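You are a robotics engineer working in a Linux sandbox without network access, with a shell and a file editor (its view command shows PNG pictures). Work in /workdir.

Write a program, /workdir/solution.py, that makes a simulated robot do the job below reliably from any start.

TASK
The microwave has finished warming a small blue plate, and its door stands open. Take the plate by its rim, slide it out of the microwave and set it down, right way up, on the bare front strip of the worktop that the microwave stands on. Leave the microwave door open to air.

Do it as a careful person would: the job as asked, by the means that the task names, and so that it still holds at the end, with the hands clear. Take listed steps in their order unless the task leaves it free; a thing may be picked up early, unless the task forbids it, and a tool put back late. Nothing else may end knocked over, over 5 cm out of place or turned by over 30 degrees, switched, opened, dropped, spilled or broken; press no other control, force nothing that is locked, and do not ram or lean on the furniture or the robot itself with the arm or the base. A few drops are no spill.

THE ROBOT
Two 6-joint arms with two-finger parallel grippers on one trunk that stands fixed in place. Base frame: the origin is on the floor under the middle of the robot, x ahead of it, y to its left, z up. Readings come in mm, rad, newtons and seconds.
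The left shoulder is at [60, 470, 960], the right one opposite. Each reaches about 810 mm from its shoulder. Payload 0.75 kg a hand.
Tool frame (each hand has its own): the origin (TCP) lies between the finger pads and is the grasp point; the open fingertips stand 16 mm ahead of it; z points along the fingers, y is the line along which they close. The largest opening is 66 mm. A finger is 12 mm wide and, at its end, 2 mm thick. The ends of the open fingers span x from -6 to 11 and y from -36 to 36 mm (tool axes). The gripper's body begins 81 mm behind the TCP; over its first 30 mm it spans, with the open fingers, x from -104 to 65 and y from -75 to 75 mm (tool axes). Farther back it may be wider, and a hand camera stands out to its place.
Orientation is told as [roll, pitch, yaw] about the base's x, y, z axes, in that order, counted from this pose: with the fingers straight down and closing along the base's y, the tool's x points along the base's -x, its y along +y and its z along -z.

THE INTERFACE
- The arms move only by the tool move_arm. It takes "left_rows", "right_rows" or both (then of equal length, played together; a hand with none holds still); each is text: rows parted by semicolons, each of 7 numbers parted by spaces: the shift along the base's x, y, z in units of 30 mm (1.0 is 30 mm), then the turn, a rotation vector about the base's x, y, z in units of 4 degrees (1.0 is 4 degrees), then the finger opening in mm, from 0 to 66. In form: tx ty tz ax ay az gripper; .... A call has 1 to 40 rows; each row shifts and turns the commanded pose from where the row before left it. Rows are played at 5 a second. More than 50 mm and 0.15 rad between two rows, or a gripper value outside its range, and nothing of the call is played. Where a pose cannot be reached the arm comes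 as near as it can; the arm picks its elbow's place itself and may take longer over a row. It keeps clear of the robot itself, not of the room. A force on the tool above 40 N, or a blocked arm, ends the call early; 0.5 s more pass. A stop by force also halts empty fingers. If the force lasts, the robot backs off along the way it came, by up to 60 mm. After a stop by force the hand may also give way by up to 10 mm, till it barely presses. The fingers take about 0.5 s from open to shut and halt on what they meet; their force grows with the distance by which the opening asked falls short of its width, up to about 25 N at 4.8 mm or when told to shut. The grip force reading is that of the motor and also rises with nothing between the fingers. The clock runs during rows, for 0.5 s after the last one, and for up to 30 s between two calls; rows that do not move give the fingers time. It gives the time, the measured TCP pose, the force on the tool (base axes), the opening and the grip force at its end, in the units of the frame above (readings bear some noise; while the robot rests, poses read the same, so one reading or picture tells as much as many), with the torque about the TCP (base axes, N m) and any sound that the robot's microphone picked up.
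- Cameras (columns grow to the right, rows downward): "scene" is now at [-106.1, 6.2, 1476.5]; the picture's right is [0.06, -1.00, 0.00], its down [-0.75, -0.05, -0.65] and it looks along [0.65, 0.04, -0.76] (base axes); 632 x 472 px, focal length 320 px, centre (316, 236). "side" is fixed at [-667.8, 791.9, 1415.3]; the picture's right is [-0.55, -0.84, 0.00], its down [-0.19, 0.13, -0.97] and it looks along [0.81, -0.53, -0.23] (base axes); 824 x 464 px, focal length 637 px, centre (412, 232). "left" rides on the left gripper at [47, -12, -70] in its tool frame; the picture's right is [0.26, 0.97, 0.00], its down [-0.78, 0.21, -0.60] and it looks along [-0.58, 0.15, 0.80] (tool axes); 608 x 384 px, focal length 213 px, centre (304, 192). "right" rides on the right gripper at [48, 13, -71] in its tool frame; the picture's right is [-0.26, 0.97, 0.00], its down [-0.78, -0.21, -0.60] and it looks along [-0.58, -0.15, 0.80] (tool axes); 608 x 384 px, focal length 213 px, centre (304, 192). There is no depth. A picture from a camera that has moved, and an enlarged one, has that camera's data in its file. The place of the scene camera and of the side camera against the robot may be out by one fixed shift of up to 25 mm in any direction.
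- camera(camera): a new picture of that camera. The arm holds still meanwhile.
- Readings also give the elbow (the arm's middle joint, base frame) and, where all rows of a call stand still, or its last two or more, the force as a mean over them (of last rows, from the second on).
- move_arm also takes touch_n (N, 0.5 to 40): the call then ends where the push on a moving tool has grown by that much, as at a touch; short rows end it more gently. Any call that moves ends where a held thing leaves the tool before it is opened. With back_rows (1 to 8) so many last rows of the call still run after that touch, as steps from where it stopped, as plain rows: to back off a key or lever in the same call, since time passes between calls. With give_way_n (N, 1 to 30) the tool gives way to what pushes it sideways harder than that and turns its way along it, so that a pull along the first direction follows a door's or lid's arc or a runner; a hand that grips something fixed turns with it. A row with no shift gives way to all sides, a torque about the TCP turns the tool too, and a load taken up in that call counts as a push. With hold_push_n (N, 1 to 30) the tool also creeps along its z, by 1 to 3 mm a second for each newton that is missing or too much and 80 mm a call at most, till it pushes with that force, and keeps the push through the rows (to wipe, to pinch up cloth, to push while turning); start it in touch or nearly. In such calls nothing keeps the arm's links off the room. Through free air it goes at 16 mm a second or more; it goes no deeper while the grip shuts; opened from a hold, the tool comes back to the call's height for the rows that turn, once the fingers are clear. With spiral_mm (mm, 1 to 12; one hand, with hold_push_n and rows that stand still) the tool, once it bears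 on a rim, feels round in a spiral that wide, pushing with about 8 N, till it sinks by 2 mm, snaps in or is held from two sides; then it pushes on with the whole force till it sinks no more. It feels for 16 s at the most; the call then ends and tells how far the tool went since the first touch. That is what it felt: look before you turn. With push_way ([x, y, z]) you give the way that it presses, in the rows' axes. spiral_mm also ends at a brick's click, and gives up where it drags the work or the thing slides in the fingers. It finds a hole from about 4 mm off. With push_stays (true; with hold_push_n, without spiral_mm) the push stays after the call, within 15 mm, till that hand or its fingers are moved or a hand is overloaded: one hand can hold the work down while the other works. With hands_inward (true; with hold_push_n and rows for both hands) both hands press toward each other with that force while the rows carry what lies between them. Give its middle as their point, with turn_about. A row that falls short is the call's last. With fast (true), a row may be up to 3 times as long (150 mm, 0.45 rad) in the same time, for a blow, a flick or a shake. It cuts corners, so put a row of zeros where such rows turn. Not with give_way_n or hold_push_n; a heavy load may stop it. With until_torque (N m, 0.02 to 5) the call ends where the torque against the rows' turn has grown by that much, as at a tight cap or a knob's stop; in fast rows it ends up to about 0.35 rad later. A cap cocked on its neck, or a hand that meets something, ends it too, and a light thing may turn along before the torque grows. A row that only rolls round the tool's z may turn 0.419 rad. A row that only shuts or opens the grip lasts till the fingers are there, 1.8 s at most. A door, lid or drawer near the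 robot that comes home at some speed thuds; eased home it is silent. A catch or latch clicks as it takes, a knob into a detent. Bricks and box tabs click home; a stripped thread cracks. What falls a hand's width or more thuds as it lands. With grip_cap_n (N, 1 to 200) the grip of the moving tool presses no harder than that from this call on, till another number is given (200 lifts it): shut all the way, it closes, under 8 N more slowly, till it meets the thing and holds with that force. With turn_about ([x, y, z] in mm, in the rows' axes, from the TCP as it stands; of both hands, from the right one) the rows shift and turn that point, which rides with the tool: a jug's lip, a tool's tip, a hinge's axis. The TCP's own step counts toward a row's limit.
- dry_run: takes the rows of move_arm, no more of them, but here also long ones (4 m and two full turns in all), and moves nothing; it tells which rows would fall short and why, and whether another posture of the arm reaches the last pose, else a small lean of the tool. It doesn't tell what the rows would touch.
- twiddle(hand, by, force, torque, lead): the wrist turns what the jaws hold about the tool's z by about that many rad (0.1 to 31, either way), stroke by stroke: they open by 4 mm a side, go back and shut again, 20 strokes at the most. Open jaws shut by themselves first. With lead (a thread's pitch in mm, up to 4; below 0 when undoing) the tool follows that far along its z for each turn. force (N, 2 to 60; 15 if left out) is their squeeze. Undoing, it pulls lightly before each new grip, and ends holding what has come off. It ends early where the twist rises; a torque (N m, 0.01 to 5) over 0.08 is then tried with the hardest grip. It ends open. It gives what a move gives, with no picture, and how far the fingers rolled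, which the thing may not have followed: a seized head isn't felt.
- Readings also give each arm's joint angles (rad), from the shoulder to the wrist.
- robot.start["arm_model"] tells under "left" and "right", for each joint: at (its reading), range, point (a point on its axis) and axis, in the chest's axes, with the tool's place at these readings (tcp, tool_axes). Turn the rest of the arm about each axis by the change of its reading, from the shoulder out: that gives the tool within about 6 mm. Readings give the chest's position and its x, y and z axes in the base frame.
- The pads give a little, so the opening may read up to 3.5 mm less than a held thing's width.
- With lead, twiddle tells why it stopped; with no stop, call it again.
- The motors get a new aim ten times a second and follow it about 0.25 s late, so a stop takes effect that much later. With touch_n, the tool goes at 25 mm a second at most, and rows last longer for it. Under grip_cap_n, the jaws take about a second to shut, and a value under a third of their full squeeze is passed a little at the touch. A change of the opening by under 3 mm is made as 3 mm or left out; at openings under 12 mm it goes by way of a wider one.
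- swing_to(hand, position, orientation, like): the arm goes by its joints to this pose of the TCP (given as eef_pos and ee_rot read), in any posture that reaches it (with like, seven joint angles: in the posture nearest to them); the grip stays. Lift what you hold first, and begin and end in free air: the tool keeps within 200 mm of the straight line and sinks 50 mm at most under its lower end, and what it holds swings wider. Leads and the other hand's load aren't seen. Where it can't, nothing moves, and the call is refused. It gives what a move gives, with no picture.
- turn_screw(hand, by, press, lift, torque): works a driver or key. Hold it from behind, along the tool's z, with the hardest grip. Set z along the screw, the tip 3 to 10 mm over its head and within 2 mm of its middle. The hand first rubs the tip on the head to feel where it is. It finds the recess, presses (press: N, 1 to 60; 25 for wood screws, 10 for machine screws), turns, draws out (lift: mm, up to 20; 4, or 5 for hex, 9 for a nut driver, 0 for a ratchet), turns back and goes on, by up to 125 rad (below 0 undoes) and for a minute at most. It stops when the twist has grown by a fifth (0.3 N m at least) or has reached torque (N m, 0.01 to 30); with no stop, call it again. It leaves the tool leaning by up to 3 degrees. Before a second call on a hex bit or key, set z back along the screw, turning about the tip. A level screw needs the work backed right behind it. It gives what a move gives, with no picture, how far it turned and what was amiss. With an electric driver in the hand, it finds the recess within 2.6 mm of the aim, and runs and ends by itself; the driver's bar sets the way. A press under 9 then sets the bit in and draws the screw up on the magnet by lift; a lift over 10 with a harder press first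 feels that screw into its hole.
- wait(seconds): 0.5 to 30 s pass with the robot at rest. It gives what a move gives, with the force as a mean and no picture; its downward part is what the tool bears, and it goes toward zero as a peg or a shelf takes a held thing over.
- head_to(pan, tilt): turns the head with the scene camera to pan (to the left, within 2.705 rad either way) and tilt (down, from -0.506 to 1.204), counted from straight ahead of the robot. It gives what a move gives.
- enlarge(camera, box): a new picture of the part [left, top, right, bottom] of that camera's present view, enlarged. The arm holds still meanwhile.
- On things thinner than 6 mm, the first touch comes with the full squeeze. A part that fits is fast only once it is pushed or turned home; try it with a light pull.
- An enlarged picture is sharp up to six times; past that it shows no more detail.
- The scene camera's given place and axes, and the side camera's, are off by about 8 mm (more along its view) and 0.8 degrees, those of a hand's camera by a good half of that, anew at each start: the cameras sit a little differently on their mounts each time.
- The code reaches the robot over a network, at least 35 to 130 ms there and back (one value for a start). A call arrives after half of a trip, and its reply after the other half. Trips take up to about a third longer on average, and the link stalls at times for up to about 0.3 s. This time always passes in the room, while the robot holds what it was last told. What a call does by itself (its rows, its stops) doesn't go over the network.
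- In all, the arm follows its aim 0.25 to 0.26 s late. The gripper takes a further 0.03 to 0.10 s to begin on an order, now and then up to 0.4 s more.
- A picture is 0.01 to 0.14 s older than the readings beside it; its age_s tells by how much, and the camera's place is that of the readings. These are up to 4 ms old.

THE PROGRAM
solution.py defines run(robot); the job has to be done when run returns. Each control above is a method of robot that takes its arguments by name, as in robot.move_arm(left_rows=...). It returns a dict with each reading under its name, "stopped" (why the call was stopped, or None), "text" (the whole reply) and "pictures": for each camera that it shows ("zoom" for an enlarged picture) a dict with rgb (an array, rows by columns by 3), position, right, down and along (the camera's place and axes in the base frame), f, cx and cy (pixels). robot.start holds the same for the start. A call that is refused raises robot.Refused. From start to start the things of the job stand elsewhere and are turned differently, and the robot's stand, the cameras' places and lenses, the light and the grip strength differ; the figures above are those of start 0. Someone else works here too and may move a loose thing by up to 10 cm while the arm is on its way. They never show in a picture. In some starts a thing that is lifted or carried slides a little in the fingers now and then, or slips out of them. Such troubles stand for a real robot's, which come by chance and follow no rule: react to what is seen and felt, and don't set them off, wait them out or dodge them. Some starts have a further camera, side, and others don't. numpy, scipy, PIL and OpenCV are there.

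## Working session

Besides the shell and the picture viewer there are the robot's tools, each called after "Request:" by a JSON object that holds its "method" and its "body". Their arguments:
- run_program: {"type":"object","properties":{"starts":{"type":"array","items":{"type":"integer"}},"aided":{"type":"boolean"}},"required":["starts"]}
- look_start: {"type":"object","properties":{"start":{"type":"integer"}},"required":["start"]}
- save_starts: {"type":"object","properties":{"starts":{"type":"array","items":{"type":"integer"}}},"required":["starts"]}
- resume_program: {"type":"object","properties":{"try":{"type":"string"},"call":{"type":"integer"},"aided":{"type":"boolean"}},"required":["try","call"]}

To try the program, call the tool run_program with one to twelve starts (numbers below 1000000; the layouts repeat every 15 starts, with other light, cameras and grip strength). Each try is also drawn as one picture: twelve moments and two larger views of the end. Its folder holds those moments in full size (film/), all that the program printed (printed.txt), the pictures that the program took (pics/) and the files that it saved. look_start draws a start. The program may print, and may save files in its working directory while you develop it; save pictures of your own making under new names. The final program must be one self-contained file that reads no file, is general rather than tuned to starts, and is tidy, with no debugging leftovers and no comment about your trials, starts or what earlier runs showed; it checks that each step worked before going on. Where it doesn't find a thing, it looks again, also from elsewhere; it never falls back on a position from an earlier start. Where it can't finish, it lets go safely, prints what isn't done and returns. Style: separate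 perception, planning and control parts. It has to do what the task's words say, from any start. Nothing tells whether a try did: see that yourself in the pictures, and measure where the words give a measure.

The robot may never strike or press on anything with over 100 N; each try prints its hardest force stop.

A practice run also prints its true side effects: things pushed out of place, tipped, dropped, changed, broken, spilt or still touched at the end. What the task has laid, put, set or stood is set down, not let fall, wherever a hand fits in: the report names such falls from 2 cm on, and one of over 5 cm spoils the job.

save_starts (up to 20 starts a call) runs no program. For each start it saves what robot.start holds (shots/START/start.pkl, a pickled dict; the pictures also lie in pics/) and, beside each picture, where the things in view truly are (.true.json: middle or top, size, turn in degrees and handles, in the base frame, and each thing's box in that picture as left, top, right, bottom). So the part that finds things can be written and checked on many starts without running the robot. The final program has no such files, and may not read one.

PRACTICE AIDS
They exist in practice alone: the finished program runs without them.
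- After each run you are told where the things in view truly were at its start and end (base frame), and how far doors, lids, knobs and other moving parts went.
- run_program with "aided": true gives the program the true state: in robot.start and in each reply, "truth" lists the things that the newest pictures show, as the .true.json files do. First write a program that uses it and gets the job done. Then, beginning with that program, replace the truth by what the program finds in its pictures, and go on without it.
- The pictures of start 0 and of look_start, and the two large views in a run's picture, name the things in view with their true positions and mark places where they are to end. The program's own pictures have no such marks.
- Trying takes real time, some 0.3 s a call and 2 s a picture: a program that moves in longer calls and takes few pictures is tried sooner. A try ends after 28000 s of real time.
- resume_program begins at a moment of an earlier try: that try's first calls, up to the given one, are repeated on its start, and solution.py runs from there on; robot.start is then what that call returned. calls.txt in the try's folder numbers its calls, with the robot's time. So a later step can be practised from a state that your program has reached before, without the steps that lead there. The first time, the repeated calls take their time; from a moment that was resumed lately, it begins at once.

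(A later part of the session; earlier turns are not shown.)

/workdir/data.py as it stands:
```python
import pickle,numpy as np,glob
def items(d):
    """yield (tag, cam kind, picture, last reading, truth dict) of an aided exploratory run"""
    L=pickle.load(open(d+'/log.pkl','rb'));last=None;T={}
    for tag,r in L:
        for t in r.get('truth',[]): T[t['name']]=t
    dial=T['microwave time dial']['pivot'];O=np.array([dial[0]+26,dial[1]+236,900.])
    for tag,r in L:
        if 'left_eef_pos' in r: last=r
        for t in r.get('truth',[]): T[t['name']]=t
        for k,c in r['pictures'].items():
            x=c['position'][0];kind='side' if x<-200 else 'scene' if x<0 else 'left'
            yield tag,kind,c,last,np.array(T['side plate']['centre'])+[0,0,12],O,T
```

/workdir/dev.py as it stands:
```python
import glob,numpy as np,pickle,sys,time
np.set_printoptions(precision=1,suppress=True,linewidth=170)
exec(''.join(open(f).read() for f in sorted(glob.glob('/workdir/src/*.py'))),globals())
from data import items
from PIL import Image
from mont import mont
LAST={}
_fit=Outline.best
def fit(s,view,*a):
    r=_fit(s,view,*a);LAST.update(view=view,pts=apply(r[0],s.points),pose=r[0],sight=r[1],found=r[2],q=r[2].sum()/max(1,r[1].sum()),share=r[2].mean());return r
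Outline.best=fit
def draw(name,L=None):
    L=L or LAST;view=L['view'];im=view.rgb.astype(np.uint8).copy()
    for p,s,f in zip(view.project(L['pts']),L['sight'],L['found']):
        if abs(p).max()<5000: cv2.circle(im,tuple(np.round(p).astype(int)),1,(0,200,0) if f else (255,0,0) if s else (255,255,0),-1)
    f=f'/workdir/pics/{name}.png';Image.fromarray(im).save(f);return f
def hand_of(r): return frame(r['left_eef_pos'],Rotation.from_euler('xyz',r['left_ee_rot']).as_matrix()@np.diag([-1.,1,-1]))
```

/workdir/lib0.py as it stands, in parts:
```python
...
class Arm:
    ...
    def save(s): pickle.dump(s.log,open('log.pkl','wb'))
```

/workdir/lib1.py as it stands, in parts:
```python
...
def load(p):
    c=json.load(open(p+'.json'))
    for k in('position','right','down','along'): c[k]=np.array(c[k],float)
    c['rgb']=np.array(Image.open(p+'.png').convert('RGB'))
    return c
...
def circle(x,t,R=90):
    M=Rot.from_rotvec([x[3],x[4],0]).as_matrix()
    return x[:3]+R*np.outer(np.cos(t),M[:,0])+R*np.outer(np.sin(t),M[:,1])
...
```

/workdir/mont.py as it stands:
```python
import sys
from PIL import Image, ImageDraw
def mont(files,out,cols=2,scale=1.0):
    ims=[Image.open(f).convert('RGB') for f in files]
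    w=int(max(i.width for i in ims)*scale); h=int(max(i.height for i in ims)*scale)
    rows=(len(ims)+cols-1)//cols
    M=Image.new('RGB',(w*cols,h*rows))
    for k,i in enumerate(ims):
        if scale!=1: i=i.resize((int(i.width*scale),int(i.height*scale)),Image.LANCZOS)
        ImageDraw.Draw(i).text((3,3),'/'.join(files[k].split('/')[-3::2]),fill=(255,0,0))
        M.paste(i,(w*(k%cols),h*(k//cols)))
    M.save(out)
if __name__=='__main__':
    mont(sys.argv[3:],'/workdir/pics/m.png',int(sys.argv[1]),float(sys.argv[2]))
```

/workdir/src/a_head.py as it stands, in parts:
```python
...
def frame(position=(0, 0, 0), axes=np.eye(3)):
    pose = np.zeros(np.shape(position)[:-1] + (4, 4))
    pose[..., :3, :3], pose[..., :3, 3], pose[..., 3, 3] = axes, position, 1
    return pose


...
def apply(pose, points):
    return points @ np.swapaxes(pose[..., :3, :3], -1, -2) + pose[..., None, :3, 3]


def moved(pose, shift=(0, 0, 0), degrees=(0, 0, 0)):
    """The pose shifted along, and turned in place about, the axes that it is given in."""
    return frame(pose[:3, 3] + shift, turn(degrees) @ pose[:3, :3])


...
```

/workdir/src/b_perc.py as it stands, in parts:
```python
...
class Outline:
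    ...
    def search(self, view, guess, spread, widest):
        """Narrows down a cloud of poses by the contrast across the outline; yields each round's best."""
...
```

View /workdir/runs/015_start11/film.png

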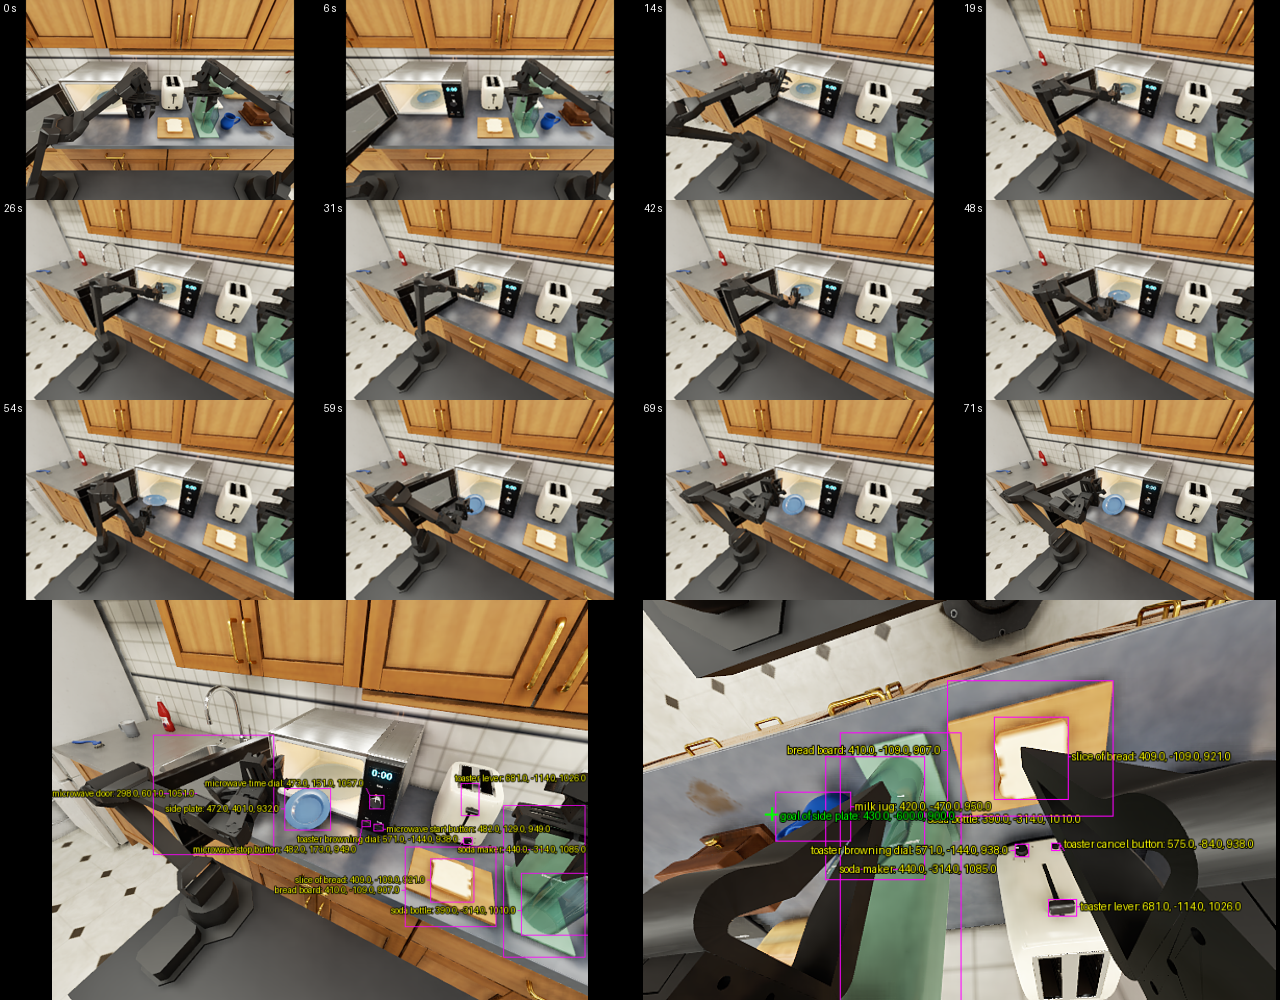

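```bash
cd /workdir && sed -n '/held/,$p' runs/015_start11/trace.txt | grep -v '^ *File\|^    \|Traceback' | cut -c1-230; cat runs/015_start13/trace.txt | head -3 | cut -c1-250; ls runs/015_start13/ runs/015_start13/film shots/13/pics
```

```text
   24 locate_held_plate True [174.6   6.4  80.4   4.2   0.2] q 0.99/0.54 mis [-17.3 -10.4   7.7  -0.9   2.7  -0. ] TRUE [173.   6.  80.] 4
   24 place [-112.    0.   24.] 16
25 move 3 [96.6 -5.  87.5  7.8 20.4 -0.2] F [20 -3 -6] g 4.3 33 q [1.16, -0.41]   TRUE [175.   6.  87.] 4
26 move 2 [ 95.3  -4.3 100.    7.5  18.8  -0.1] F [18 -4 -2] g 3.7 33 q [1.14, -0.41]   TRUE [178.   7.  96.] 5
   27 locate_held_plate True [174.    5.1 100.3   5.2   0.7] q 0.96/0.57 mis [-16.5  -9.4   6.   -0.   -2.7   0. ] TRUE [178.   7.  96.] 5
28 move 4 [ 94.   -4.  102.2   7.4  18.6   0.3] F [2 0 6] g 3.4 33 q [0.86, -0.52]   TRUE [178.   9. 102.] 0
29 move 1 [95.1 -3.4 96.2  7.8 19.3 -0. ] F [-15   5   0] g 3.7 33 q [0.88, -0.52]   TRUE [182.  11.  94.] 1
   30 locate_held_plate True [177.7   8.7  98.4   1.1   0.2] q 0.97/0.65 mis [-19.7 -10.7   8.1   0.2  -3.6   0. ] TRUE [183.  11.  93.] 1
31 move 1 [97.1 -4.6 94.3  7.4 19.4  0.1] F [18 -3 -1] g 3.7 33 q [0.85, -0.53]   TRUE [182.   8.  94.] 0
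32 move 1 [95.5 -4.4 96.3  7.2 18.9 -0.1] F [18 -4 -1] g 3.7 33 q [0.83, -0.54]   TRUE [181.   8.  97.] 0
   33 locate_held_plate True [177.5   6.6 100.7  -0.1  -0.4] q 0.99/0.69 mis [-22.3 -11.7   9.9  -0.1  -3.6   0. ] TRUE [181.   8.  97.] 0
34 move 7 [22.3 -7.5 95.5  9.9 18.4 -0.2] F [16 -4 -2] g 3.7 33 q [0.95, -0.69]   TRUE [105.   7.  99.] 1
35 move 1 [23.  -7.  90.4  9.8 18.7  0.2] F [-10   2   2] g 3.7 33 q [0.93, -0.69]   TRUE [106.   7.  94.] 1
   36 locate_held_plate True [101.9   5.7  97.2  -0.4   0.4] q 0.99/0.74 mis [-22.5 -10.7   9.5   0.2  -3.5   0. ] TRUE [106.   7.  93.] 1
37 move 6 [-45.4 -14.2  92.3  11.5  18.9   0. ] F [15 -6 -2] g 4.0 33 q [1.11, -0.81]   TRUE [48.  4. 82.] 7
38 move 1 [-48.9 -13.   90.   12.1  18.7  -0.2] F [ 1 -1  5] g 3.7 33 q [1.11, -0.84]   TRUE [44.  6. 81.] 6
   39 locate_held_plate True [33.1  2.3 90.1  6.   1.6] q 0.89/0.66 mis [-26.2  -9.3   6.7   2.2  -9.8   0.1] TRUE [44.  6. 81.] 6
40 move 3 [-46.7 -12.6  87.6  12.1  19.7  -0.3] F [2 0 7] g 4.0 33 q [0.98, -0.98]   TRUE [44.  8. 79.] 4
   41 locate_held_plate True [40.2  7.3 82.7  3.6  0.5] q 1.00/0.81 mis [-34.5 -12.7  12.6   2.9 -12.7   0.1] TRUE [44.  8. 79.] 4
42 move 2 [-47.1 -12.8  87.1  11.7  19.1   0. ] F [ 4 -1  5] g 4.3 33 q [0.96, -1.07]   TRUE [35.  4. 81.] 6
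   43 locate_held_plate True [31.4  3.6 84.8  6.2  1.1] q 0.99/0.81 mis [-34.5 -12.8  12.    4.  -18.7   0. ] TRUE [35.  4. 81.] 6
44 move 6 [-117.4  -18.8   92.    13.2   17.9   -0.1] F [ 7 -5 -1] g 4.7 33 q [1.14, -1.39]   TRUE [-35.  -1.  81.] 11
45 move 1 [-118.6  -16.8   90.4   14.1   18.6   -0.3] F [-3  5 -3] g 4.7 33 q [1.17, -1.38]   TRUE [-36.   2.  79.] 10
   46 locate_held_plate True [-42.6   1.   84.9   9.8   3.4] q 0.97/0.94 mis [-33.2 -11.3   9.    7.9 -28.9   0.3] TRUE [-36.   3.  79.] 10
47 move 4 [-118.5  -18.7   91.6   13.8   19.3    0.4] F [-12   5  14] g 5.0 33 q [1.08, -1.63]   TRUE [-34.   4.  80.] 10
48 move 1 [-118.2  -20.2   93.6   13.5   17.8    0.2] F [ 0 -1  2] g 0.0 26 q [1.07, -1.66] stopped in row 1 (left hand): the held thing left the tool; the commanded pose is now the measured one stopped in row 1 (left hand): the h
>> draw_off
49 move 6 [-153.3  -28.5  104.2   13.5   17.8    0.2] F [  9  -8 -13] g 0.0 26 q [1.25, -1.7]   TRUE [-38.  13.  44.] 26
50 move 4 [-157.2  -29.6  177.4   13.7   17.7    0.4] F [  2   0 -12] g 0.0 26 q [1.24, -1.57]   TRUE [-38.  13.  44.] 26
   51 locate_plate [-47.6  11.9  46.4 -24.9  -0.1] q 0.99/0.74 TRUE [-38.  13.  44.] 26
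   52 locate_hand False [-157.2  -29.6  177.4   13.7   17.7    0.4] q 0.28/0.14 mis [-33.2 -11.3   9.    7.9 -28.9   0.3] fing [ 2.9  0.6 -3.5] TRUE [-38.  13.  44.] 26
!! grasp the rim of the plate is out of reach
>> draw_off
53 move 6 [-193.9  -38.6  189.7   13.7   18.     0.2] F [  3  -1 -12] g 0.0 26 q [1.4, -1.7]   TRUE [-38.  13.  44.] 26
54 move 4 [-194.2  -37.6  258.1   13.5   17.8    0.6] F [ -2  -4 -10] g 0.0 26 q [1.36, -1.63]   TRUE [-38.  13.  44.] 26
   56 locate_plate [-48.2  11.6  46.9 -24.8  -0.1] q 1.00/0.76 TRUE [-38.  13.  44.] 26
   57 locate_hand False [-194.2  -37.6  258.1   13.5   17.8    0.6] q 0.14/0.12 mis [-33.2 -11.3   9.    7.9 -28.9   0.3] fing [ 2.9  0.6 -3.5] TRUE [-38.  13.  44.] 26
!! grasp the rim of the plate is out of reach
>> draw_off
58 move 6 [-229.5  -48.   273.1   13.4   17.6    0.9] F [ 2  6 -6] g 0.0 25 q [1.44, -1.83]   TRUE [-38.  13.  44.] 26
59 move 4 [-232.9  -45.3  338.6   14.1   17.7    0.1] F [ 2 -5 -9] g 0.0 26 q [1.38, -1.81]  the left upper arm leant on something, up to 6 N TRUE [-38.  13.  44.] 26
   61 locate_plate [-49.1  11.2  47.7 -24.7  -0.1] q 0.99/0.99 TRUE [-38.  13.  44.] 26
   62 locate_hand False [-232.9  -45.3  338.6   14.1   17.7    0.1] q 0.12/0.10 mis [-33.2 -11.3   9.    7.9 -28.9   0.3] fing [ 2.9  0.6 -3.5] TRUE [-38.  13.  44.] 26
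!! grasp the rim of the plate is out of reach
>> draw_off
63 move 5 [-234.3  -44.   341.3   14.8   17.7   -0.5] F [18 12 -7] g 0.0 26 q [1.38, -1.82]  left hand out of reach, approached as far as the arm can: row 2 (row 2: joint 5 at its end (1 is at the shoulder); short by 10.0 mm and 0
!! draw_off the arm did not get to its aim
<run_path>.Setback: the arm did not get to its aim

cpu 12.7
   0 __init__ None
1 move 5 [ 384.2  550.7 1199.9   -4.1   62.7  -23.7] F [8 0 3] g 40.6 3 q [0.19, 1.52] stopped in row 2 (left hand): the force on the tool passed its limit at 61 N (the readings are from after the stop); the commanded pose is now the measured one sto
Traceback (most recent call last):
runs/015_start13/:
calls.txt
film
film.png
log.pkl
pics
printed.txt
solution.py
trace.txt

runs/015_start13/film:
00_0s.png
01_0s.png
02_0s.png
03_0s.png
04_0s.png
05_0s.png
06_1s.png
07_1s.png
08_1s.png
09_1s.png
10_1s.png
11_1s.png

shots/13/pics:
000_left.json
000_left.png
000_left.true.json
000_right.json
000_right.png
000_right.true.json
000_scene.json
000_scene.png
000_scene.true.json
000_side.json
000_side.png
000_side.true.json
```

```bash
cd /workdir && cat > rel.py <<'E'
import sys,pickle,glob,re
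exec(open('dev.py').read())
def rel(run,full=True):
    L=pickle.load(open(f'runs/{run}/log.pkl','rb'))
    T=open(f'runs/{run}/trace.txt').read().split('\n')
    mis=None;out=[]
    ms={int(l.split()[0]):np.array(re.search(r'mis \[(.*?)\]',l).group(1).split(),float) for l in T if 'locate_hand True' in l}
    for i,(n,r) in enumerate(L):
        if i in ms: mis=ms[i]
        if n!='move_arm' or mis is None or r['left_opening']>14: continue
        t=[t for t in r.get('truth',[]) if t['name']=='side plate']
        if not t: continue
        t=t[0]
        H=frame(r['left_eef_pos'],Rotation.from_euler('xyz',r['left_ee_rot']).as_matrix()@np.diag([-1,1,-1]))
        H=moved(H,-mis[:3],-mis[3:])
        c=apply(inv(H),np.array([t['centre']],float))[0]
        out.append(f"{i}:({c[0]:.0f},{c[1]:.0f},{c[2]:.0f}|p{-np.degrees(np.arcsin(H[2,2])):.0f} t{t.get('tilt')} g{r['left_opening']})")
    print(run,' '.join(out))
    return t
for g in sys.argv[1:]:
    for d in sorted(glob.glob('runs/'+g)): 
        try: t=rel(d[5:])
        except Exception as e: print(d,e)
print(t)
E
python3 rel.py '015_*'
```

```text
015_start0 24:(3,-11,52|p26 t4 g4.7) 26:(3,-7,53|p23 t5 g4.7) 27:(3,-8,53|p23 t4 g4.7) 28:(3,-7,54|p23 t4 g4.7) 29:(3,-8,54|p23 t4 g4.7) 31:(3,-10,53|p18 t1 g4.7) 32:(4,-9,53|p18 t0 g4.7) 34:(3,-9,52|p18 t0 g4.7) 36:(2,-9,53|p17 t1 g4.7) 37:(2,-10,52|p18 t1 g4.7) 38:(2,-9,53|p18 t0 g4.7) 40:(2,-10,52|p18 t0 g4.7) 42:(1,-9,52|p18 t1 g4.7) 43:(1,-9,52|p18 t0 g4.7) 45:(1,-10,53|p18 t0 g4.7) 47:(1,-10,52|p18 t0 g4.7) 48:(1,-11,52|p18 t0 g4.7) 49:(0,-11,52|p18 t0 g4.7) 50:(0,-11,53|p18 t0 g4.7) 51:(1,-12,52|p18 t1 g4.7) 52:(1,-13,52|p17 t2 g4.7) 53:(1,-12,51|p18 t1 g4.7)
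015_start11 23:(29,-18,59|p26 t4 g4.3) 25:(28,-15,60|p23 t4 g4.3) 26:(28,-11,66|p22 t5 g3.7) 28:(28,-10,66|p16 t0 g3.4) 29:(27,-10,69|p17 t1 g3.7) 31:(28,-9,71|p16 t0 g3.7) 32:(28,-10,71|p15 t0 g3.7) 34:(26,-10,70|p15 t1 g3.7) 35:(27,-10,70|p15 t1 g3.7) 37:(27,-0,84|p15 t7 g4.0) 38:(27,-1,83|p15 t6 g3.7) 40:(27,3,83|p10 t4 g4.0) 42:(27,12,83|p6 t6 g4.3) 44:(27,27,81|p-1 t11 g4.7) 45:(27,27,81|p-1 t10 g4.7) 47:(25,38,77|p-11 t10 g5.0) 48:(14,76,67|p-12 t26 g0.0) 49:(15,94,100|p-12 t26 g0.0) 50:(15,167,88|p-12 t26 g0.0) 53:(16,187,123|p-12 t26 g0.0) 54:(15,254,108|p-12 t26 g0.0) 58:(12,277,140|p-12 t26 g0.0) 59:(21,341,129|p-12 t26 g0.0) 63:(26,344,129|p-12 t26 g0.0)
015_start12 23:(4,-12,52|p27 t5 g4.2) 25:(3,-8,53|p23 t5 g4.2) 26:(3,-8,53|p22 t4 g4.2) 28:(1,-9,53|p18 t0 g4.2) 29:(1,-9,54|p19 t1 g4.2) 31:(-0,-8,53|p18 t1 g4.2) 33:(-1,-8,53|p17 t1 g4.2) 34:(-1,-8,54|p18 t0 g4.2) 36:(0,-8,53|p17 t1 g4.2) 38:(-0,-7,53|p17 t1 g4.2) 39:(0,-7,53|p18 t1 g4.2) 41:(-4,-9,53|p18 t1 g4.2) 43:(-4,-8,53|p18 t1 g4.2) 44:(-4,-8,53|p18 t1 g4.2) 45:(-4,-9,53|p18 t1 g4.2) 46:(-4,-10,53|p18 t1 g4.2) 47:(-5,-10,53|p17 t2 g4.2) 48:(-5,-11,53|p17 t3 g4.2) 49:(-4,-10,53|p17 t2 g4.2)
015_start13 
runs/015_start13 cannot access local variable 't' where it is not associated with a value
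015_start14 24:(16,-16,58|p27 t5 g4.4) 26:(16,-14,59|p24 t3 g4.4) 27:(16,-14,59|p23 t3 g4.4) 28:(16,-14,60|p23 t2 g4.4) 30:(15,-15,57|p21 t0 g4.4) 31:(15,-14,59|p20 t1 g4.4) 32:(15,-15,58|p21 t0 g4.4) 34:(15,-9,61|p21 t4 g3.7) 35:(14,-9,61|p21 t4 g3.7) 37:(14,-11,60|p17 t1 g3.7) 39:(14,-11,60|p16 t1 g3.7) 40:(13,-10,60|p17 t0 g3.7) 42:(13,-9,59|p16 t0 g3.7) 43:(13,-9,59|p17 t1 g3.7) 45:(13,-13,59|p17 t1 g3.7) 47:(12,-13,58|p16 t1 g3.7) 48:(13,-13,58|p16 t1 g3.7) 49:(12,-14,58|p16 t1 g3.7) 50:(12,-14,58|p16 t1 g3.7) 51:(12,-14,58|p16 t2 g3.7) 52:(13,-15,58|p15 t2 g3.7) 53:(12,-15,58|p16 t2 g3.7)
015_start25 22:(9,0,50|p27 t4 g4.8) 24:(9,1,51|p24 t4 g4.8) 25:(10,1,50|p24 t4 g4.8) 26:(9,2,50|p23 t3 g4.8) 28:(10,-2,48|p19 t1 g4.8) 29:(10,-1,48|p20 t1 g4.8) 31:(11,-2,49|p20 t0 g4.8) 33:(10,-3,48|p19 t1 g4.8) 34:(10,-3,49|p20 t1 g4.8) 36:(11,-3,49|p20 t0 g4.8) 38:(10,-2,49|p19 t1 g4.8) 39:(10,-1,49|p20 t1 g4.8) 41:(13,-2,49|p20 t0 g4.8) 43:(12,-3,48|p20 t1 g4.8) 44:(13,-3,48|p20 t1 g4.8) 45:(14,-2,48|p20 t1 g4.8) 46:(14,-3,48|p19 t1 g4.8) 47:(14,-4,48|p19 t2 g4.8) 48:(13,-4,48|p19 t1 g4.8)
015_start5 23:(21,-16,59|p26 t4 g4.4) 25:(20,-12,61|p24 t5 g4.4) 26:(19,-11,60|p23 t4 g4.4) 28:(17,-11,61|p18 t0 g4.4) 29:(18,-11,60|p19 t1 g4.4) 31:(15,-9,60|p18 t0 g4.4) 32:(15,-9,60|p18 t0 g4.4) 34:(14,-9,59|p17 t0 g4.4) 35:(14,-9,59|p18 t0 g4.4) 37:(14,-8,58|p17 t0 g4.4) 38:(14,-8,58|p18 t0 g4.4) 40:(14,-7,58|p17 t1 g4.4) 41:(13,-7,57|p18 t1 g4.4) 43:(8,-7,57|p18 t1 g4.4) 45:(8,-7,57|p17 t1 g4.4) 47:(7,-8,58|p17 t0 g4.4) 48:(7,-8,58|p18 t0 g4.4) 49:(7,-8,58|p17 t1 g4.4) 50:(7,-9,58|p17 t2 g4.4) 51:(8,-7,57|p17 t1 g4.4)
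015_start6 23:(20,-14,43|p26 t4 g5.3) 25:(20,-13,44|p23 t2 g5.4) 26:(20,-13,44|p23 t2 g5.3) 28:(21,-13,43|p20 t0 g5.4) 29:(20,-13,43|p20 t0 g5.4) 31:(19,-10,43|p20 t1 g5.4) 33:(18,-10,44|p19 t0 g5.4) 34:(18,-10,44|p19 t0 g5.4) 36:(17,-7,46|p19 t2 g4.9) 37:(17,-6,46|p19 t2 g4.9) 39:(17,-8,46|p17 t0 g4.9) 41:(16,-8,46|p16 t1 g4.9) 42:(17,-8,46|p16 t0 g4.9) 44:(17,-4,49|p16 t2 g3.7) 46:(17,-4,49|p17 t2 g3.7) 47:(17,-4,50|p16 t1 g3.7) 48:(16,-5,50|p16 t0 g3.7) 49:(16,-5,49|p16 t0 g3.7) 50:(17,-5,50|p16 t1 g3.7)
015_start8 24:(1,-24,66|p27 t4 g4.2) 26:(2,-21,67|p25 t5 g4.2) 27:(2,-21,67|p23 t4 g4.2) 29:(4,-23,67|p18 t1 g4.2) 30:(4,-23,67|p19 t0 g4.2) 32:(6,-12,72|p19 t8 g7.0) 33:(6,-20,71|p19 t2 g3.6) 35:(6,-19,78|p17 t0 g3.6) 37:(6,-19,78|p16 t1 g3.6) 38:(6,-19,79|p16 t1 g3.6) 40:(4,-20,79|p16 t1 g3.6) 41:(4,-19,79|p17 t0 g3.6) 43:(9,-19,78|p17 t1 g3.6) 44:(8,-19,79|p17 t1 g3.6) 46:(9,-19,78|p17 t1 g3.6) 47:(9,-19,78|p17 t1 g3.6) 48:(10,-18,78|p16 t1 g3.6) 49:(10,-19,78|p16 t1 g3.6) 50:(9,-19,78|p16 t1 g3.6)
015_start9 25:(21,-26,71|p26 t4 g4.3) 27:(20,-22,73|p24 t5 g4.6) 28:(20,-23,73|p24 t4 g4.3) 29:(19,-22,73|p22 t3 g4.3) 31:(19,-22,74|p19 t1 g4.3) 32:(18,-22,74|p19 t0 g4.3) 34:(17,-22,73|p19 t1 g4.3) 35:(18,-21,73|p19 t0 g4.3) 37:(16,-20,72|p18 t0 g4.3) 38:(17,-20,72|p18 t0 g4.3) 39:(17,-21,73|p18 t0 g4.3) 41:(18,-17,78|p19 t3 g3.6) 43:(17,-17,78|p17 t0 g3.6) 45:(18,-16,78|p16 t0 g3.6) 46:(18,-16,77|p16 t1 g3.6) 48:(15,-18,77|p16 t1 g3.6) 50:(15,-18,77|p16 t1 g3.6) 51:(14,-17,77|p16 t1 g3.6) 52:(14,-18,78|p16 t1 g3.6) 53:(13,-18,77|p16 t1 g3.6) 54:(14,-18,77|p15 t2 g3.6) 55:(14,-18,77|p16 t2 g3.6)
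{'name': 'side plate', 'centre': [506.0, 516.0, 917.0], 'size': [180.0, 180.0, 24.0], 'yaw': 12.0, 'tilt': 2, 'foot_top_z': [902.0, 932.0]}
```

```bash
cd /workdir && cat mont.py; python3 - <<'E'
import pickle,numpy as np,glob
np.set_printoptions(precision=2,suppress=True,linewidth=200)
for s in range(15):
    try: r=pickle.load(open(f'shots/{s}/start.pkl','rb'))
    except Exception as e: continue
    print(s,r['left_eef_pos'],r['left_ee_rot'],r['left_joint angles'],r['left_ft_force'])
from PIL import Image
a=[Image.open(p).convert('RGB') for p in ('shots/13/pics/000_scene.png','shots/13/pics/000_side.png','shots/13/pics/000_left.png','runs/015_start13/film/11_1s.png')]
m=Image.new('RGB',(1456,950));m.paste(a[0],(0,0));m.paste(a[1],(632,0));m.paste(a[2],(0,475));m.paste(a[3],(632,475));m.save('pics/m.png')
E
```

```text
import sys
from PIL import Image, ImageDraw
def mont(files,out,cols=2,scale=1.0):
    ims=[Image.open(f).convert('RGB') for f in files]
    w=int(max(i.width for i in ims)*scale); h=int(max(i.height for i in ims)*scale)
    rows=(len(ims)+cols-1)//cols
    M=Image.new('RGB',(w*cols,h*rows))
    for k,i in enumerate(ims):
        if scale!=1: i=i.resize((int(i.width*scale),int(i.height*scale)),Image.LANCZOS)
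        ImageDraw.Draw(i).text((3,3),'/'.join(files[k].split('/')[-3::2]),fill=(255,0,0))
        M.paste(i,(w*(k%cols),h*(k//cols)))
    M.save(out)
if __name__=='__main__':
    mont(sys.argv[3:],'/workdir/pics/m.png',int(sys.argv[1]),float(sys.argv[2]))
0 [271.4, 643.2, 1217.8] [-0.012, 0.016, 0.002] [-0.686, -0.134, 0.0, 1.173, -0.002, 2.124, -0.686] [-1.1, -1.1, -0.9]
1 [283.4, 64.4, 1126.0] [0.012, 0.005, 0.0] [1.068, 0.499, 0.0, 0.62, 0.0, 2.037, 1.066] [-0.5, 0.9, -0.7]
2 [279.1, 633.5, 1220.0] [-0.014, 0.017, 0.0] [-0.642, -0.129, 0.0, 1.159, 0.0, 2.135, -0.644] [0.8, 0.1, 0.6]
3 [272.4, 641.7, 1220.9] [-0.014, 0.017, 0.0] [-0.681, -0.127, 0.0, 1.154, 0.0, 2.138, -0.681] [0.2, 0.7, 1.1]
4 [272.6, 641.2, 1220.6] [-0.012, 0.015, 0.0] [-0.679, -0.129, 0.0, 1.155, 0.0, 2.135, -0.679] [-0.6, -0.6, -0.5]
5 [281.9, 69.1, 1125.4] [0.012, 0.008, -0.001] [1.065, 0.466, 0.0, 0.679, 0.003, 2.012, 1.063] [0.2, -0.4, 1.1]
6 [315.1, 538.3, 1135.6] [-0.012, -0.047, -0.293] [-0.29, -0.307, 0.0, 1.637, 0.037, 1.778, -0.574] [-2.9, -6.0, -1.2]
7 [260.2, 654.5, 1194.5] [-0.015, 0.016, 0.0] [-0.745, -0.178, 0.0, 1.306, 0.0, 2.037, -0.745] [1.4, -0.5, -0.7]
8 [267.3, 114.5, 1126.5] [0.012, 0.007, 0.0] [1.044, 0.234, 0.0, 1.037, 0.0, 1.885, 1.042] [0.3, -0.5, 0.7]
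9 [366.1, 639.3, 1164.5] [0.049, -0.092, -0.255] [-0.522, -0.04, 0.0, 1.267, 0.03, 1.815, -0.768] [0.8, -2.3, 5.0]
11 [283.9, 64.4, 1126.4] [0.012, 0.005, 0.0] [1.066, 0.501, 0.0, 0.618, 0.0, 2.039, 1.066] [0.8, -3.8, 2.4]
12 [300.1, 468.9, 1157.4] [-0.002, 0.007, 0.0] [0.002, -0.337, 0.0, 1.588, 0.003, 1.899, 0.003] [0.3, 0.5, -0.5]
13 [378.6, 545.0, 1198.1] [0.229, -0.412, -0.63] [-0.353, -0.307, 0.0, 1.494, 0.201, 1.531, -0.902] [0.8, -1.1, -3.1]
14 [272.1, 642.3, 1219.5] [-0.01, 0.016, 0.002] [-0.681, -0.133, 0.0, 1.164, -0.003, 2.131, -0.681] [-0.4, 0.6, -0.2]
```

View /workdir/pics/m.png

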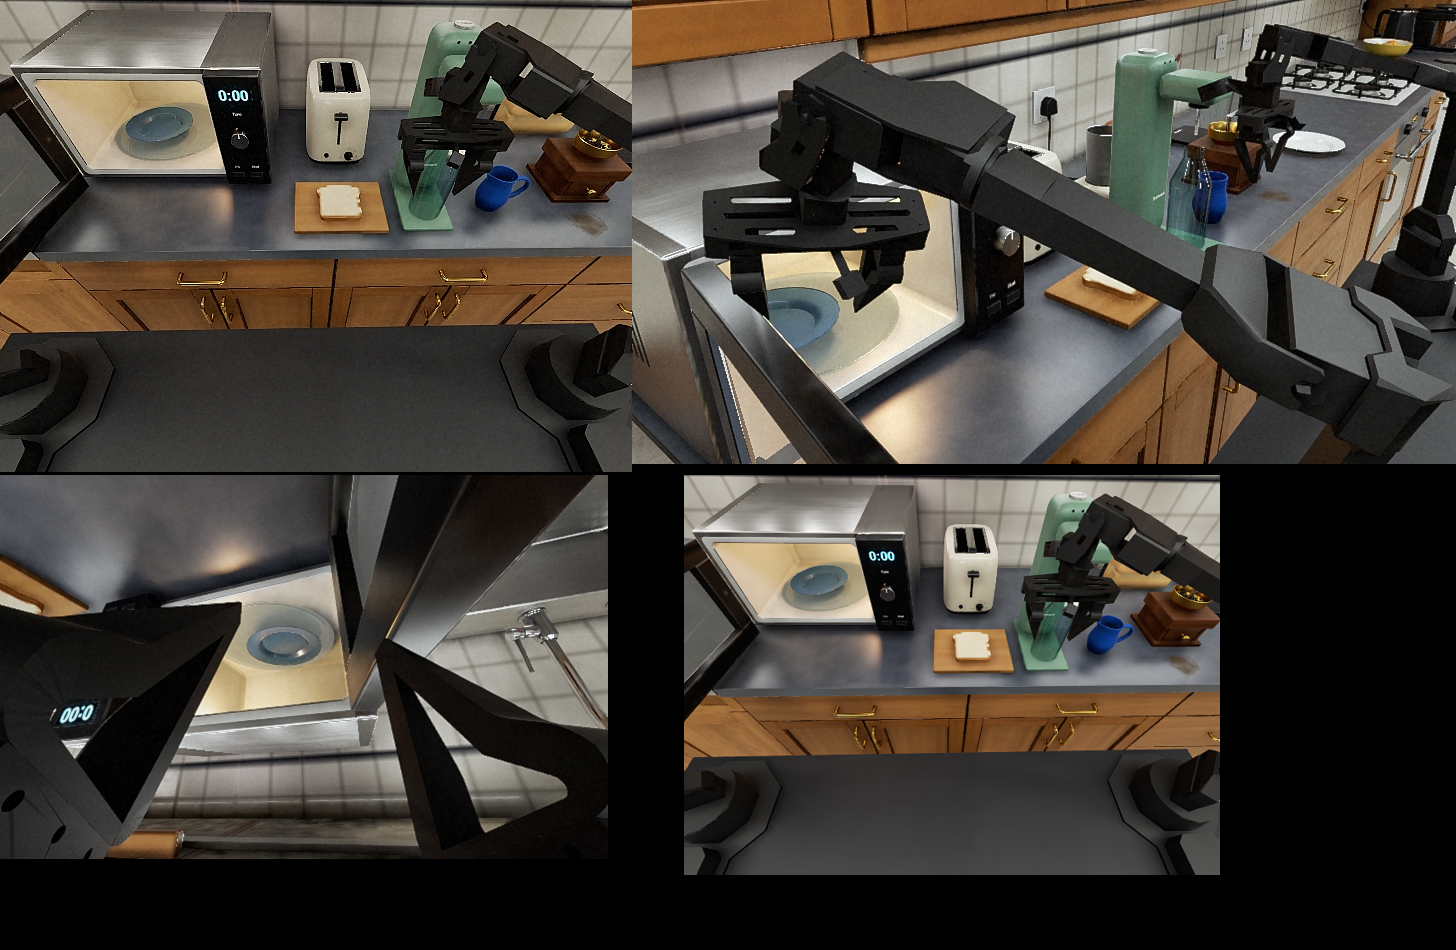

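```bash
cd /workdir && cat dev.py; python3 - <<'E'
import pickle,numpy as np
from PIL import Image
L=pickle.load(open('runs/015_start11/log.pkl','rb'))
print([ (i,list(r.get('pictures',{}))) for i,(n,r) in enumerate(L) if 22<i<40])
E
ls runs/015_start11/pics | tr '\n' ' ' | cut -c1-600
```

```text
import glob,numpy as np,pickle,sys,time
np.set_printoptions(precision=1,suppress=True,linewidth=170)
exec(''.join(open(f).read() for f in sorted(glob.glob('/workdir/src/*.py'))),globals())
from data import items
from PIL import Image
from mont import mont
LAST={}
_fit=Outline.best
def fit(s,view,*a):
    r=_fit(s,view,*a);LAST.update(view=view,pts=apply(r[0],s.points),pose=r[0],sight=r[1],found=r[2],q=r[2].sum()/max(1,r[1].sum()),share=r[2].mean());return r
Outline.best=fit
def draw(name,L=None):
    L=L or LAST;view=L['view'];im=view.rgb.astype(np.uint8).copy()
    for p,s,f in zip(view.project(L['pts']),L['sight'],L['found']):
        if abs(p).max()<5000: cv2.circle(im,tuple(np.round(p).astype(int)),1,(0,200,0) if f else (255,0,0) if s else (255,255,0),-1)
    f=f'/workdir/pics/{name}.png';Image.fromarray(im).save(f);return f
def hand_of(r): return frame(r['left_eef_pos'],Rotation.from_euler('xyz',r['left_ee_rot']).as_matrix()@np.diag([-1.,1,-1]))
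[(23, []), (24, ['zoom']), (25, []), (26, []), (27, ['zoom']), (28, []), (29, []), (30, ['zoom']), (31, []), (32, []), (33, ['zoom']), (34, []), (35, []), (36, ['zoom']), (37, []), (38, []), (39, ['zoom'])]
000_left.json 000_left.png 000_right.json 000_right.png 000_scene.json 000_scene.png 000_side.json 000_side.png 005_scene.json 005_scene.png 006_zoom.json 006_zoom.png 007_zoom.json 007_zoom.png 008_zoom.json 008_zoom.png 013_left.json 013_left.png 017_zoom.json 017_zoom.png 018_left.json 018_left.png 021_zoom.json 021_zoom.png 022_left.json 022_left.png 026_left.json 026_left.png 029_zoom.json 029_zoom.png 032_zoom.json 032_zoom.png 036_zoom.json 036_zoom.png 039_zoom.json 039_zoom.png 043_zoom.json 043_zoom.png 046_zoom.json 046_zoom.png 048_zoom.json 048_zoom.png 051_zoom.json 051_zoom.png 
```

```bash
cd /workdir && python3 - <<'E'
import re,glob,numpy as np
np.set_printoptions(precision=1,suppress=True,linewidth=200)
D=[]
for f in sorted(glob.glob('runs/01[345]_*/trace.txt')):
    for l in open(f):
        m=re.search(r'locate_(held_plate True|plate) \[(.*?)\].*TRUE \[(.*?)\] (\S+)',l)
        if m:
            e=np.array(m.group(2).split(),float);t=np.array(m.group(3).split(),float)
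            D.append(np.r_['held' in m.group(1),t,e[:3]-t])
D=np.array(D)
for h in (0,1):
  for lo,hi,zl,zh in ((140,220,0,200),(60,140,0,200),(0,60,0,200),(-70,0,60,200),(-130,-70,60,200),(-130,-70,0,60)):
    k=(D[:,0]==h)&(D[:,1]>lo)&(D[:,1]<=hi)&(D[:,3]>zl)&(D[:,3]<zh)
    if k.any(): print(h,lo,hi,zl,k.sum(),D[k,4:].mean(0),D[k,4:].std(0))
E
cat > t1.py <<'E'
exec(open('dev.py').read())
L=pickle.load(open('runs/015_start12/log.pkl','rb'))
ims=[]
for i in (30,42):
    r=L[i][1];im=np.array(r['pictures']['zoom']['rgb']);f=r['fits'][-1]
    im=cv2.resize(im,None,fx=2,fy=2,interpolation=cv2.INTER_CUBIC)
    for p,s,g in zip(*f[4:]): cv2.circle(im,tuple(np.round((p+0.5)*2-0.5).astype(int)),1,(0,200,0) if g else (255,0,0),-1)
    ims.append(im[130:830])
Image.fromarray(np.vstack(ims)).save('pics/m.png')
E
python3 t1.py
```

```text
0 140 220 0 49 [ 0.1 -0.2  1.1] [1.9 0.7 1.1]
0 -130 -70 0 13 [-4.1 -0.3  1. ] [0.8 0.4 0.4]
1 140 220 0 46 [-2.7 -1.4  3.3] [2.4 1.  1.5]
1 60 140 0 17 [-4.8 -1.9  4.2] [1.4 0.8 1. ]
1 0 60 0 19 [-6.3 -1.8  4.7] [2.1 1.1 1.6]
1 -70 0 60 18 [-7.2 -2.   4.9] [1.4 0.8 1.2]
1 -130 -70 60 15 [-7.8 -1.7  5.2] [1.  0.7 0.9]
1 -130 -70 0 16 [-8.7 -2.8  5.9] [0.9 0.5 0.9]
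```

View /workdir/pics/m.png

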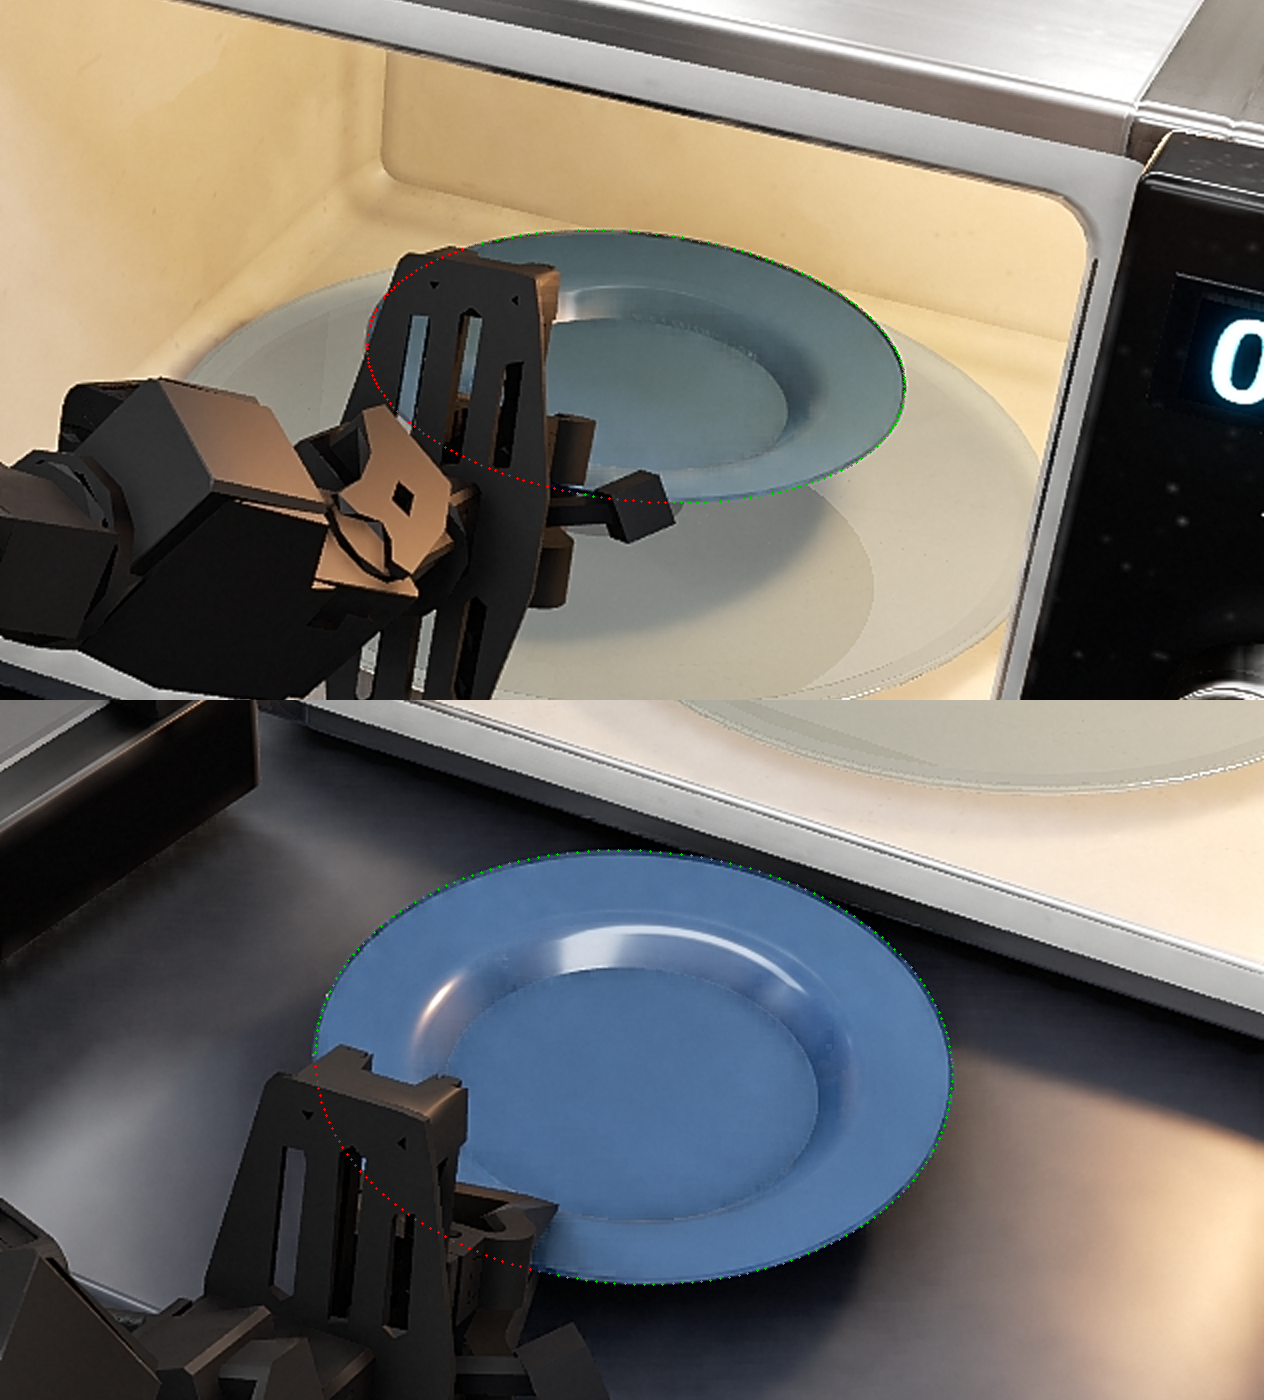

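```bash
cd /workdir && grep -E '^ *(30|31|32|33|34|35|36) ' runs/015_start8/trace.txt | cut -c1-200; python3 rel.py '01[34]_*' | sed 's/ [0-9]*:([-0-9]*,/ (/g' | cut -c1-620; sed -n '26,50p' runs/015_start12/calls.txt | cut -c1-60 | tr '\n' '|'
```

```text
30 move 2 [90.2 -6.2 96.6 16.  19.3 -0. ] F [-16   1   2] g 4.2 27 q [1.24, -0.29]   TRUE [172.  16.  99.] 0
   31 locate_held_plate True [168.1  14.4 102.9   0.2   0.1] q 0.99/0.62 mis [-0.1 20.  -0.5 -3.1  0.2  0.1] TRUE [172.  16.  98.] 0
32 move 6 [24.8 -5.1 92.5 15.8 18.9 -0.2] F [19 -1 -5] g 7.0 1 q [0.85, -0.37]   TRUE [107.  17.  83.] 8
33 move 1 [20.3 -5.1 87.5 16.5 18.8 -0.3] F [17  0 -6] g 3.6 27 q [0.84, -0.39]   TRUE [104.  18.  86.] 2
   34 locate_held_plate True [97.5 15.9 91.1  2.   1.4] q 0.94/0.62 mis [-0.4 21.6 -1.3 -1.3 -1.8  0.1] TRUE [104.  18.  86.] 2
35 move 6 [-47.9  -3.   90.1  15.9  19.3   0.2] F [17 -1 -6] g 3.6 27 q [0.63, -0.51]   TRUE [42. 23. 88.] 0
   36 locate_held_plate True [33.5 20.3 94.3  0.2  0.5] q 0.95/0.66 mis [-4.9 20.5  0.1 -1.1 -1.8  0.1] TRUE [42. 23. 88.] 0
013_start2 (-18,56|p26 t4 g4.6) (-16,57|p20 t1 g4.6) (-16,57|p18 t0 g4.6) (-17,57|p18 t0 g4.6) (-16,57|p19 t0 g4.6) (-17,57|p18 t1 g4.6) (-16,58|p18 t0 g4.6) (-16,57|p18 t0 g4.6) (-16,58|p18 t0 g4.6) (-17,58|p18 t1 g4.6) (-17,57|p19 t1 g4.6) (-15,57|p19 t1 g4.6) (-15,57|p19 t1 g4.6) (-15,58|p18 t0 g4.6) (-16,57|p18 t0 g4.6) (-16,57|p17 t1 g4.6) (-17,57|p17 t2 g4.6) (-14,57|p17 t0 g13.6)
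014_start0 (-9,55|p28 t7 g4.3) (-8,55|p23 t4 g3.9) (-8,55|p22 t4 g3.9) (-8,55|p22 t3 g3.9) (-9,55|p18 t1 g3.9) (-9,55|p18 t0 g3.9) (-9,55|p19 t1 g4.3) (-10,54|p17 t1 g4.3) (-10,53|p17 t1 g4.3) (-10,54|p18 t0 g4.3) (-9,54|p18 t0 g4.3) (-7,57|p17 t2 g3.5) (-8,57|p18 t1 g3.5) (-9,57|p17 t0 g3.5) (-10,57|p17 t0 g3.5) (-10,57|p17 t0 g3.5) (-10,57|p17 t0 g3.5) (-11,57|p16 t1 g3.5) (-12,57|p16 t2 g3.5) (-6,58|p15 t0 g12.5)
014_start1 (-41,61|p26 t3 g4.2) (-39,63|p24 t4 g4.2) (-39,63|p23 t2 g4.2) (-39,64|p20 t1 g4.2) (-39,64|p20 t0 g4.2) (-41,64|p20 t0 g4.2) (-39,63|p20 t1 g4.2) (-39,64|p20 t0 g4.2) (-39,63|p20 t0 g4.3) (-39,63|p20 t0 g4.3) (-39,63|p19 t1 g4.3) (-39,63|p20 t1 g4.3) (-39,63|p20 t0 g4.3) (-39,63|p20 t1 g4.3) (-39,62|p20 t0 g4.3) (-39,63|p20 t0 g4.3) (-40,63|p20 t0 g4.3) (-39,63|p20 t0 g4.3) (-40,63|p19 t1 g4.3) (-41,63|p19 t3 g4.2)
014_start3 (-23,66|p27 t4 g4.2) (-22,68|p25 t4 g4.2) (-23,67|p25 t4 g4.2) (-22,67|p24 t3 g4.2) (-25,67|p22 t0 g4.2) (-25,70|p21 t1 g4.2) (-24,70|p21 t2 g3.9) (-23,70|p21 t3 g3.9) (-25,69|p19 t0 g3.9) (-25,69|p19 t0 g3.9) (-25,69|p19 t1 g3.9) (-26,70|p20 t0 g3.9) (-25,70|p19 t1 g3.9) (-25,70|p20 t0 g3.9) (-26,69|p20 t0 g3.9) (-27,70|p20 t0 g3.9) (-27,70|p20 t0 g3.9) (-27,70|p20 t0 g3.9) (-27,69|p20 t0 g3.9) (-27,69|p20 t1 g3.9) (-27,69|p19 t1 g3.9) (-24,70|p18 t0 g13.2)
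014_start4 (-26,60|p29 t5 g4.9) (-22,62|p24 t5 g4.9) (-23,62|p24 t5 g4.9) (-23,63|p19 t1 g4.9) (-23,62|p19 t0 g4.9) (-23,64|p19 t0 g4.9) (-23,65|p18 t1 g4.9) (-23,66|p19 t0 g4.9) (-23,67|p18 t1 g4.9) (-23,66|p19 t0 g4.9) (-23,67|p18 t1 g4.9) (-22,67|p19 t1 g4.9) (-22,68|p19 t0 g4.9) (-24,67|p19 t1 g4.9) (-23,67|p19 t1 g4.9) (-24,68|p19 t1 g4.9) (-24,67|p18 t1 g4.9) (-24,67|p18 t2 g4.9) (-26,67|p17 t3 g4.9) (-22,68|p17 t0 g13.1)
014_start5 (-17,61|p26 t4 g4.4) (-13,62|p23 t4 g4.7) (-12,63|p23 t3 g4.7) (-12,63|p18 t0 g4.7) (-12,62|p19 t1 g4.7) (-10,63|p19 t1 g4.7) (-10,62|p18 t1 g4.7) (-10,62|p18 t0 g4.7) (-8,62|p18 t0 g4.7) (-8,61|p18 t1 g4.7) (-9,60|p18 t1 g4.7) (-8,61|p18 t1 g4.7) (-8,61|p18 t1 g4.7) (-9,61|p18 t1 g4.7) (-10,60|p18 t1 g4.7) (-10,61|p18 t1 g4.7) (-11,61|p17 t2 g4.7) (-15,59|p17 t6 g4.4) (-7,62|p16 t0 g12.0)
014_start7 (-19,58|p26 t3 g4.7) (-19,57|p25 t1 g4.7) (-19,57|p24 t0 g4.7) (-19,58|p23 t0 g4.7) (-19,58|p23 t1 g4.7) (-19,58|p24 t0 g4.7) (-20,58|p24 t0 g4.7) (-20,59|p23 t1 g4.7) (-20,59|p23 t0 g4.7) (-20,59|p23 t0 g4.7) (-20,59|p24 t1 g4.7) (-20,59|p24 t0 g4.7) (-18,59|p24 t1 g4.7) (-17,59|p24 t1 g4.7) (-17,59|p24 t1 g4.7) (-18,59|p24 t0 g4.6) (-18,58|p23 t1 g4.6) (-19,58|p23 t3 g4.6)
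{'name': 'side plate', 'centre': [408.0, 457.0, 914.0], 'size': [180.0, 180.0, 24.0], 'yaw': -82.0, 'tilt': 3, 'foot_top_z': [897.0, 931.0]}
26 33.0 s move_arm|27 33.1 s enlarge|28 34.7 s move_arm|29 35.7 s move_arm|30 35.8 s enlarge|31 37.9 s move_arm|32 38.0 s enlarge|33 40.2 s move_arm|34 40.9 s move_arm|35 41.0 s enlarge|36 43.2 s move_arm|37 43.3 s enlarge|38 45.6 s move_arm|39 46.4 s move_arm|40 46.5 s enlarge|41 48.7 s move_arm|42 48.8 s enlarge|43 50.0 s move_arm|44 50.8 s move_arm|45 51.6 s move_arm|46 52.4 s move_arm|47 53.2 s move_arm|48 53.9 s move_arm|49 54.7 s move_arm|50 56.1 s move_arm|
```

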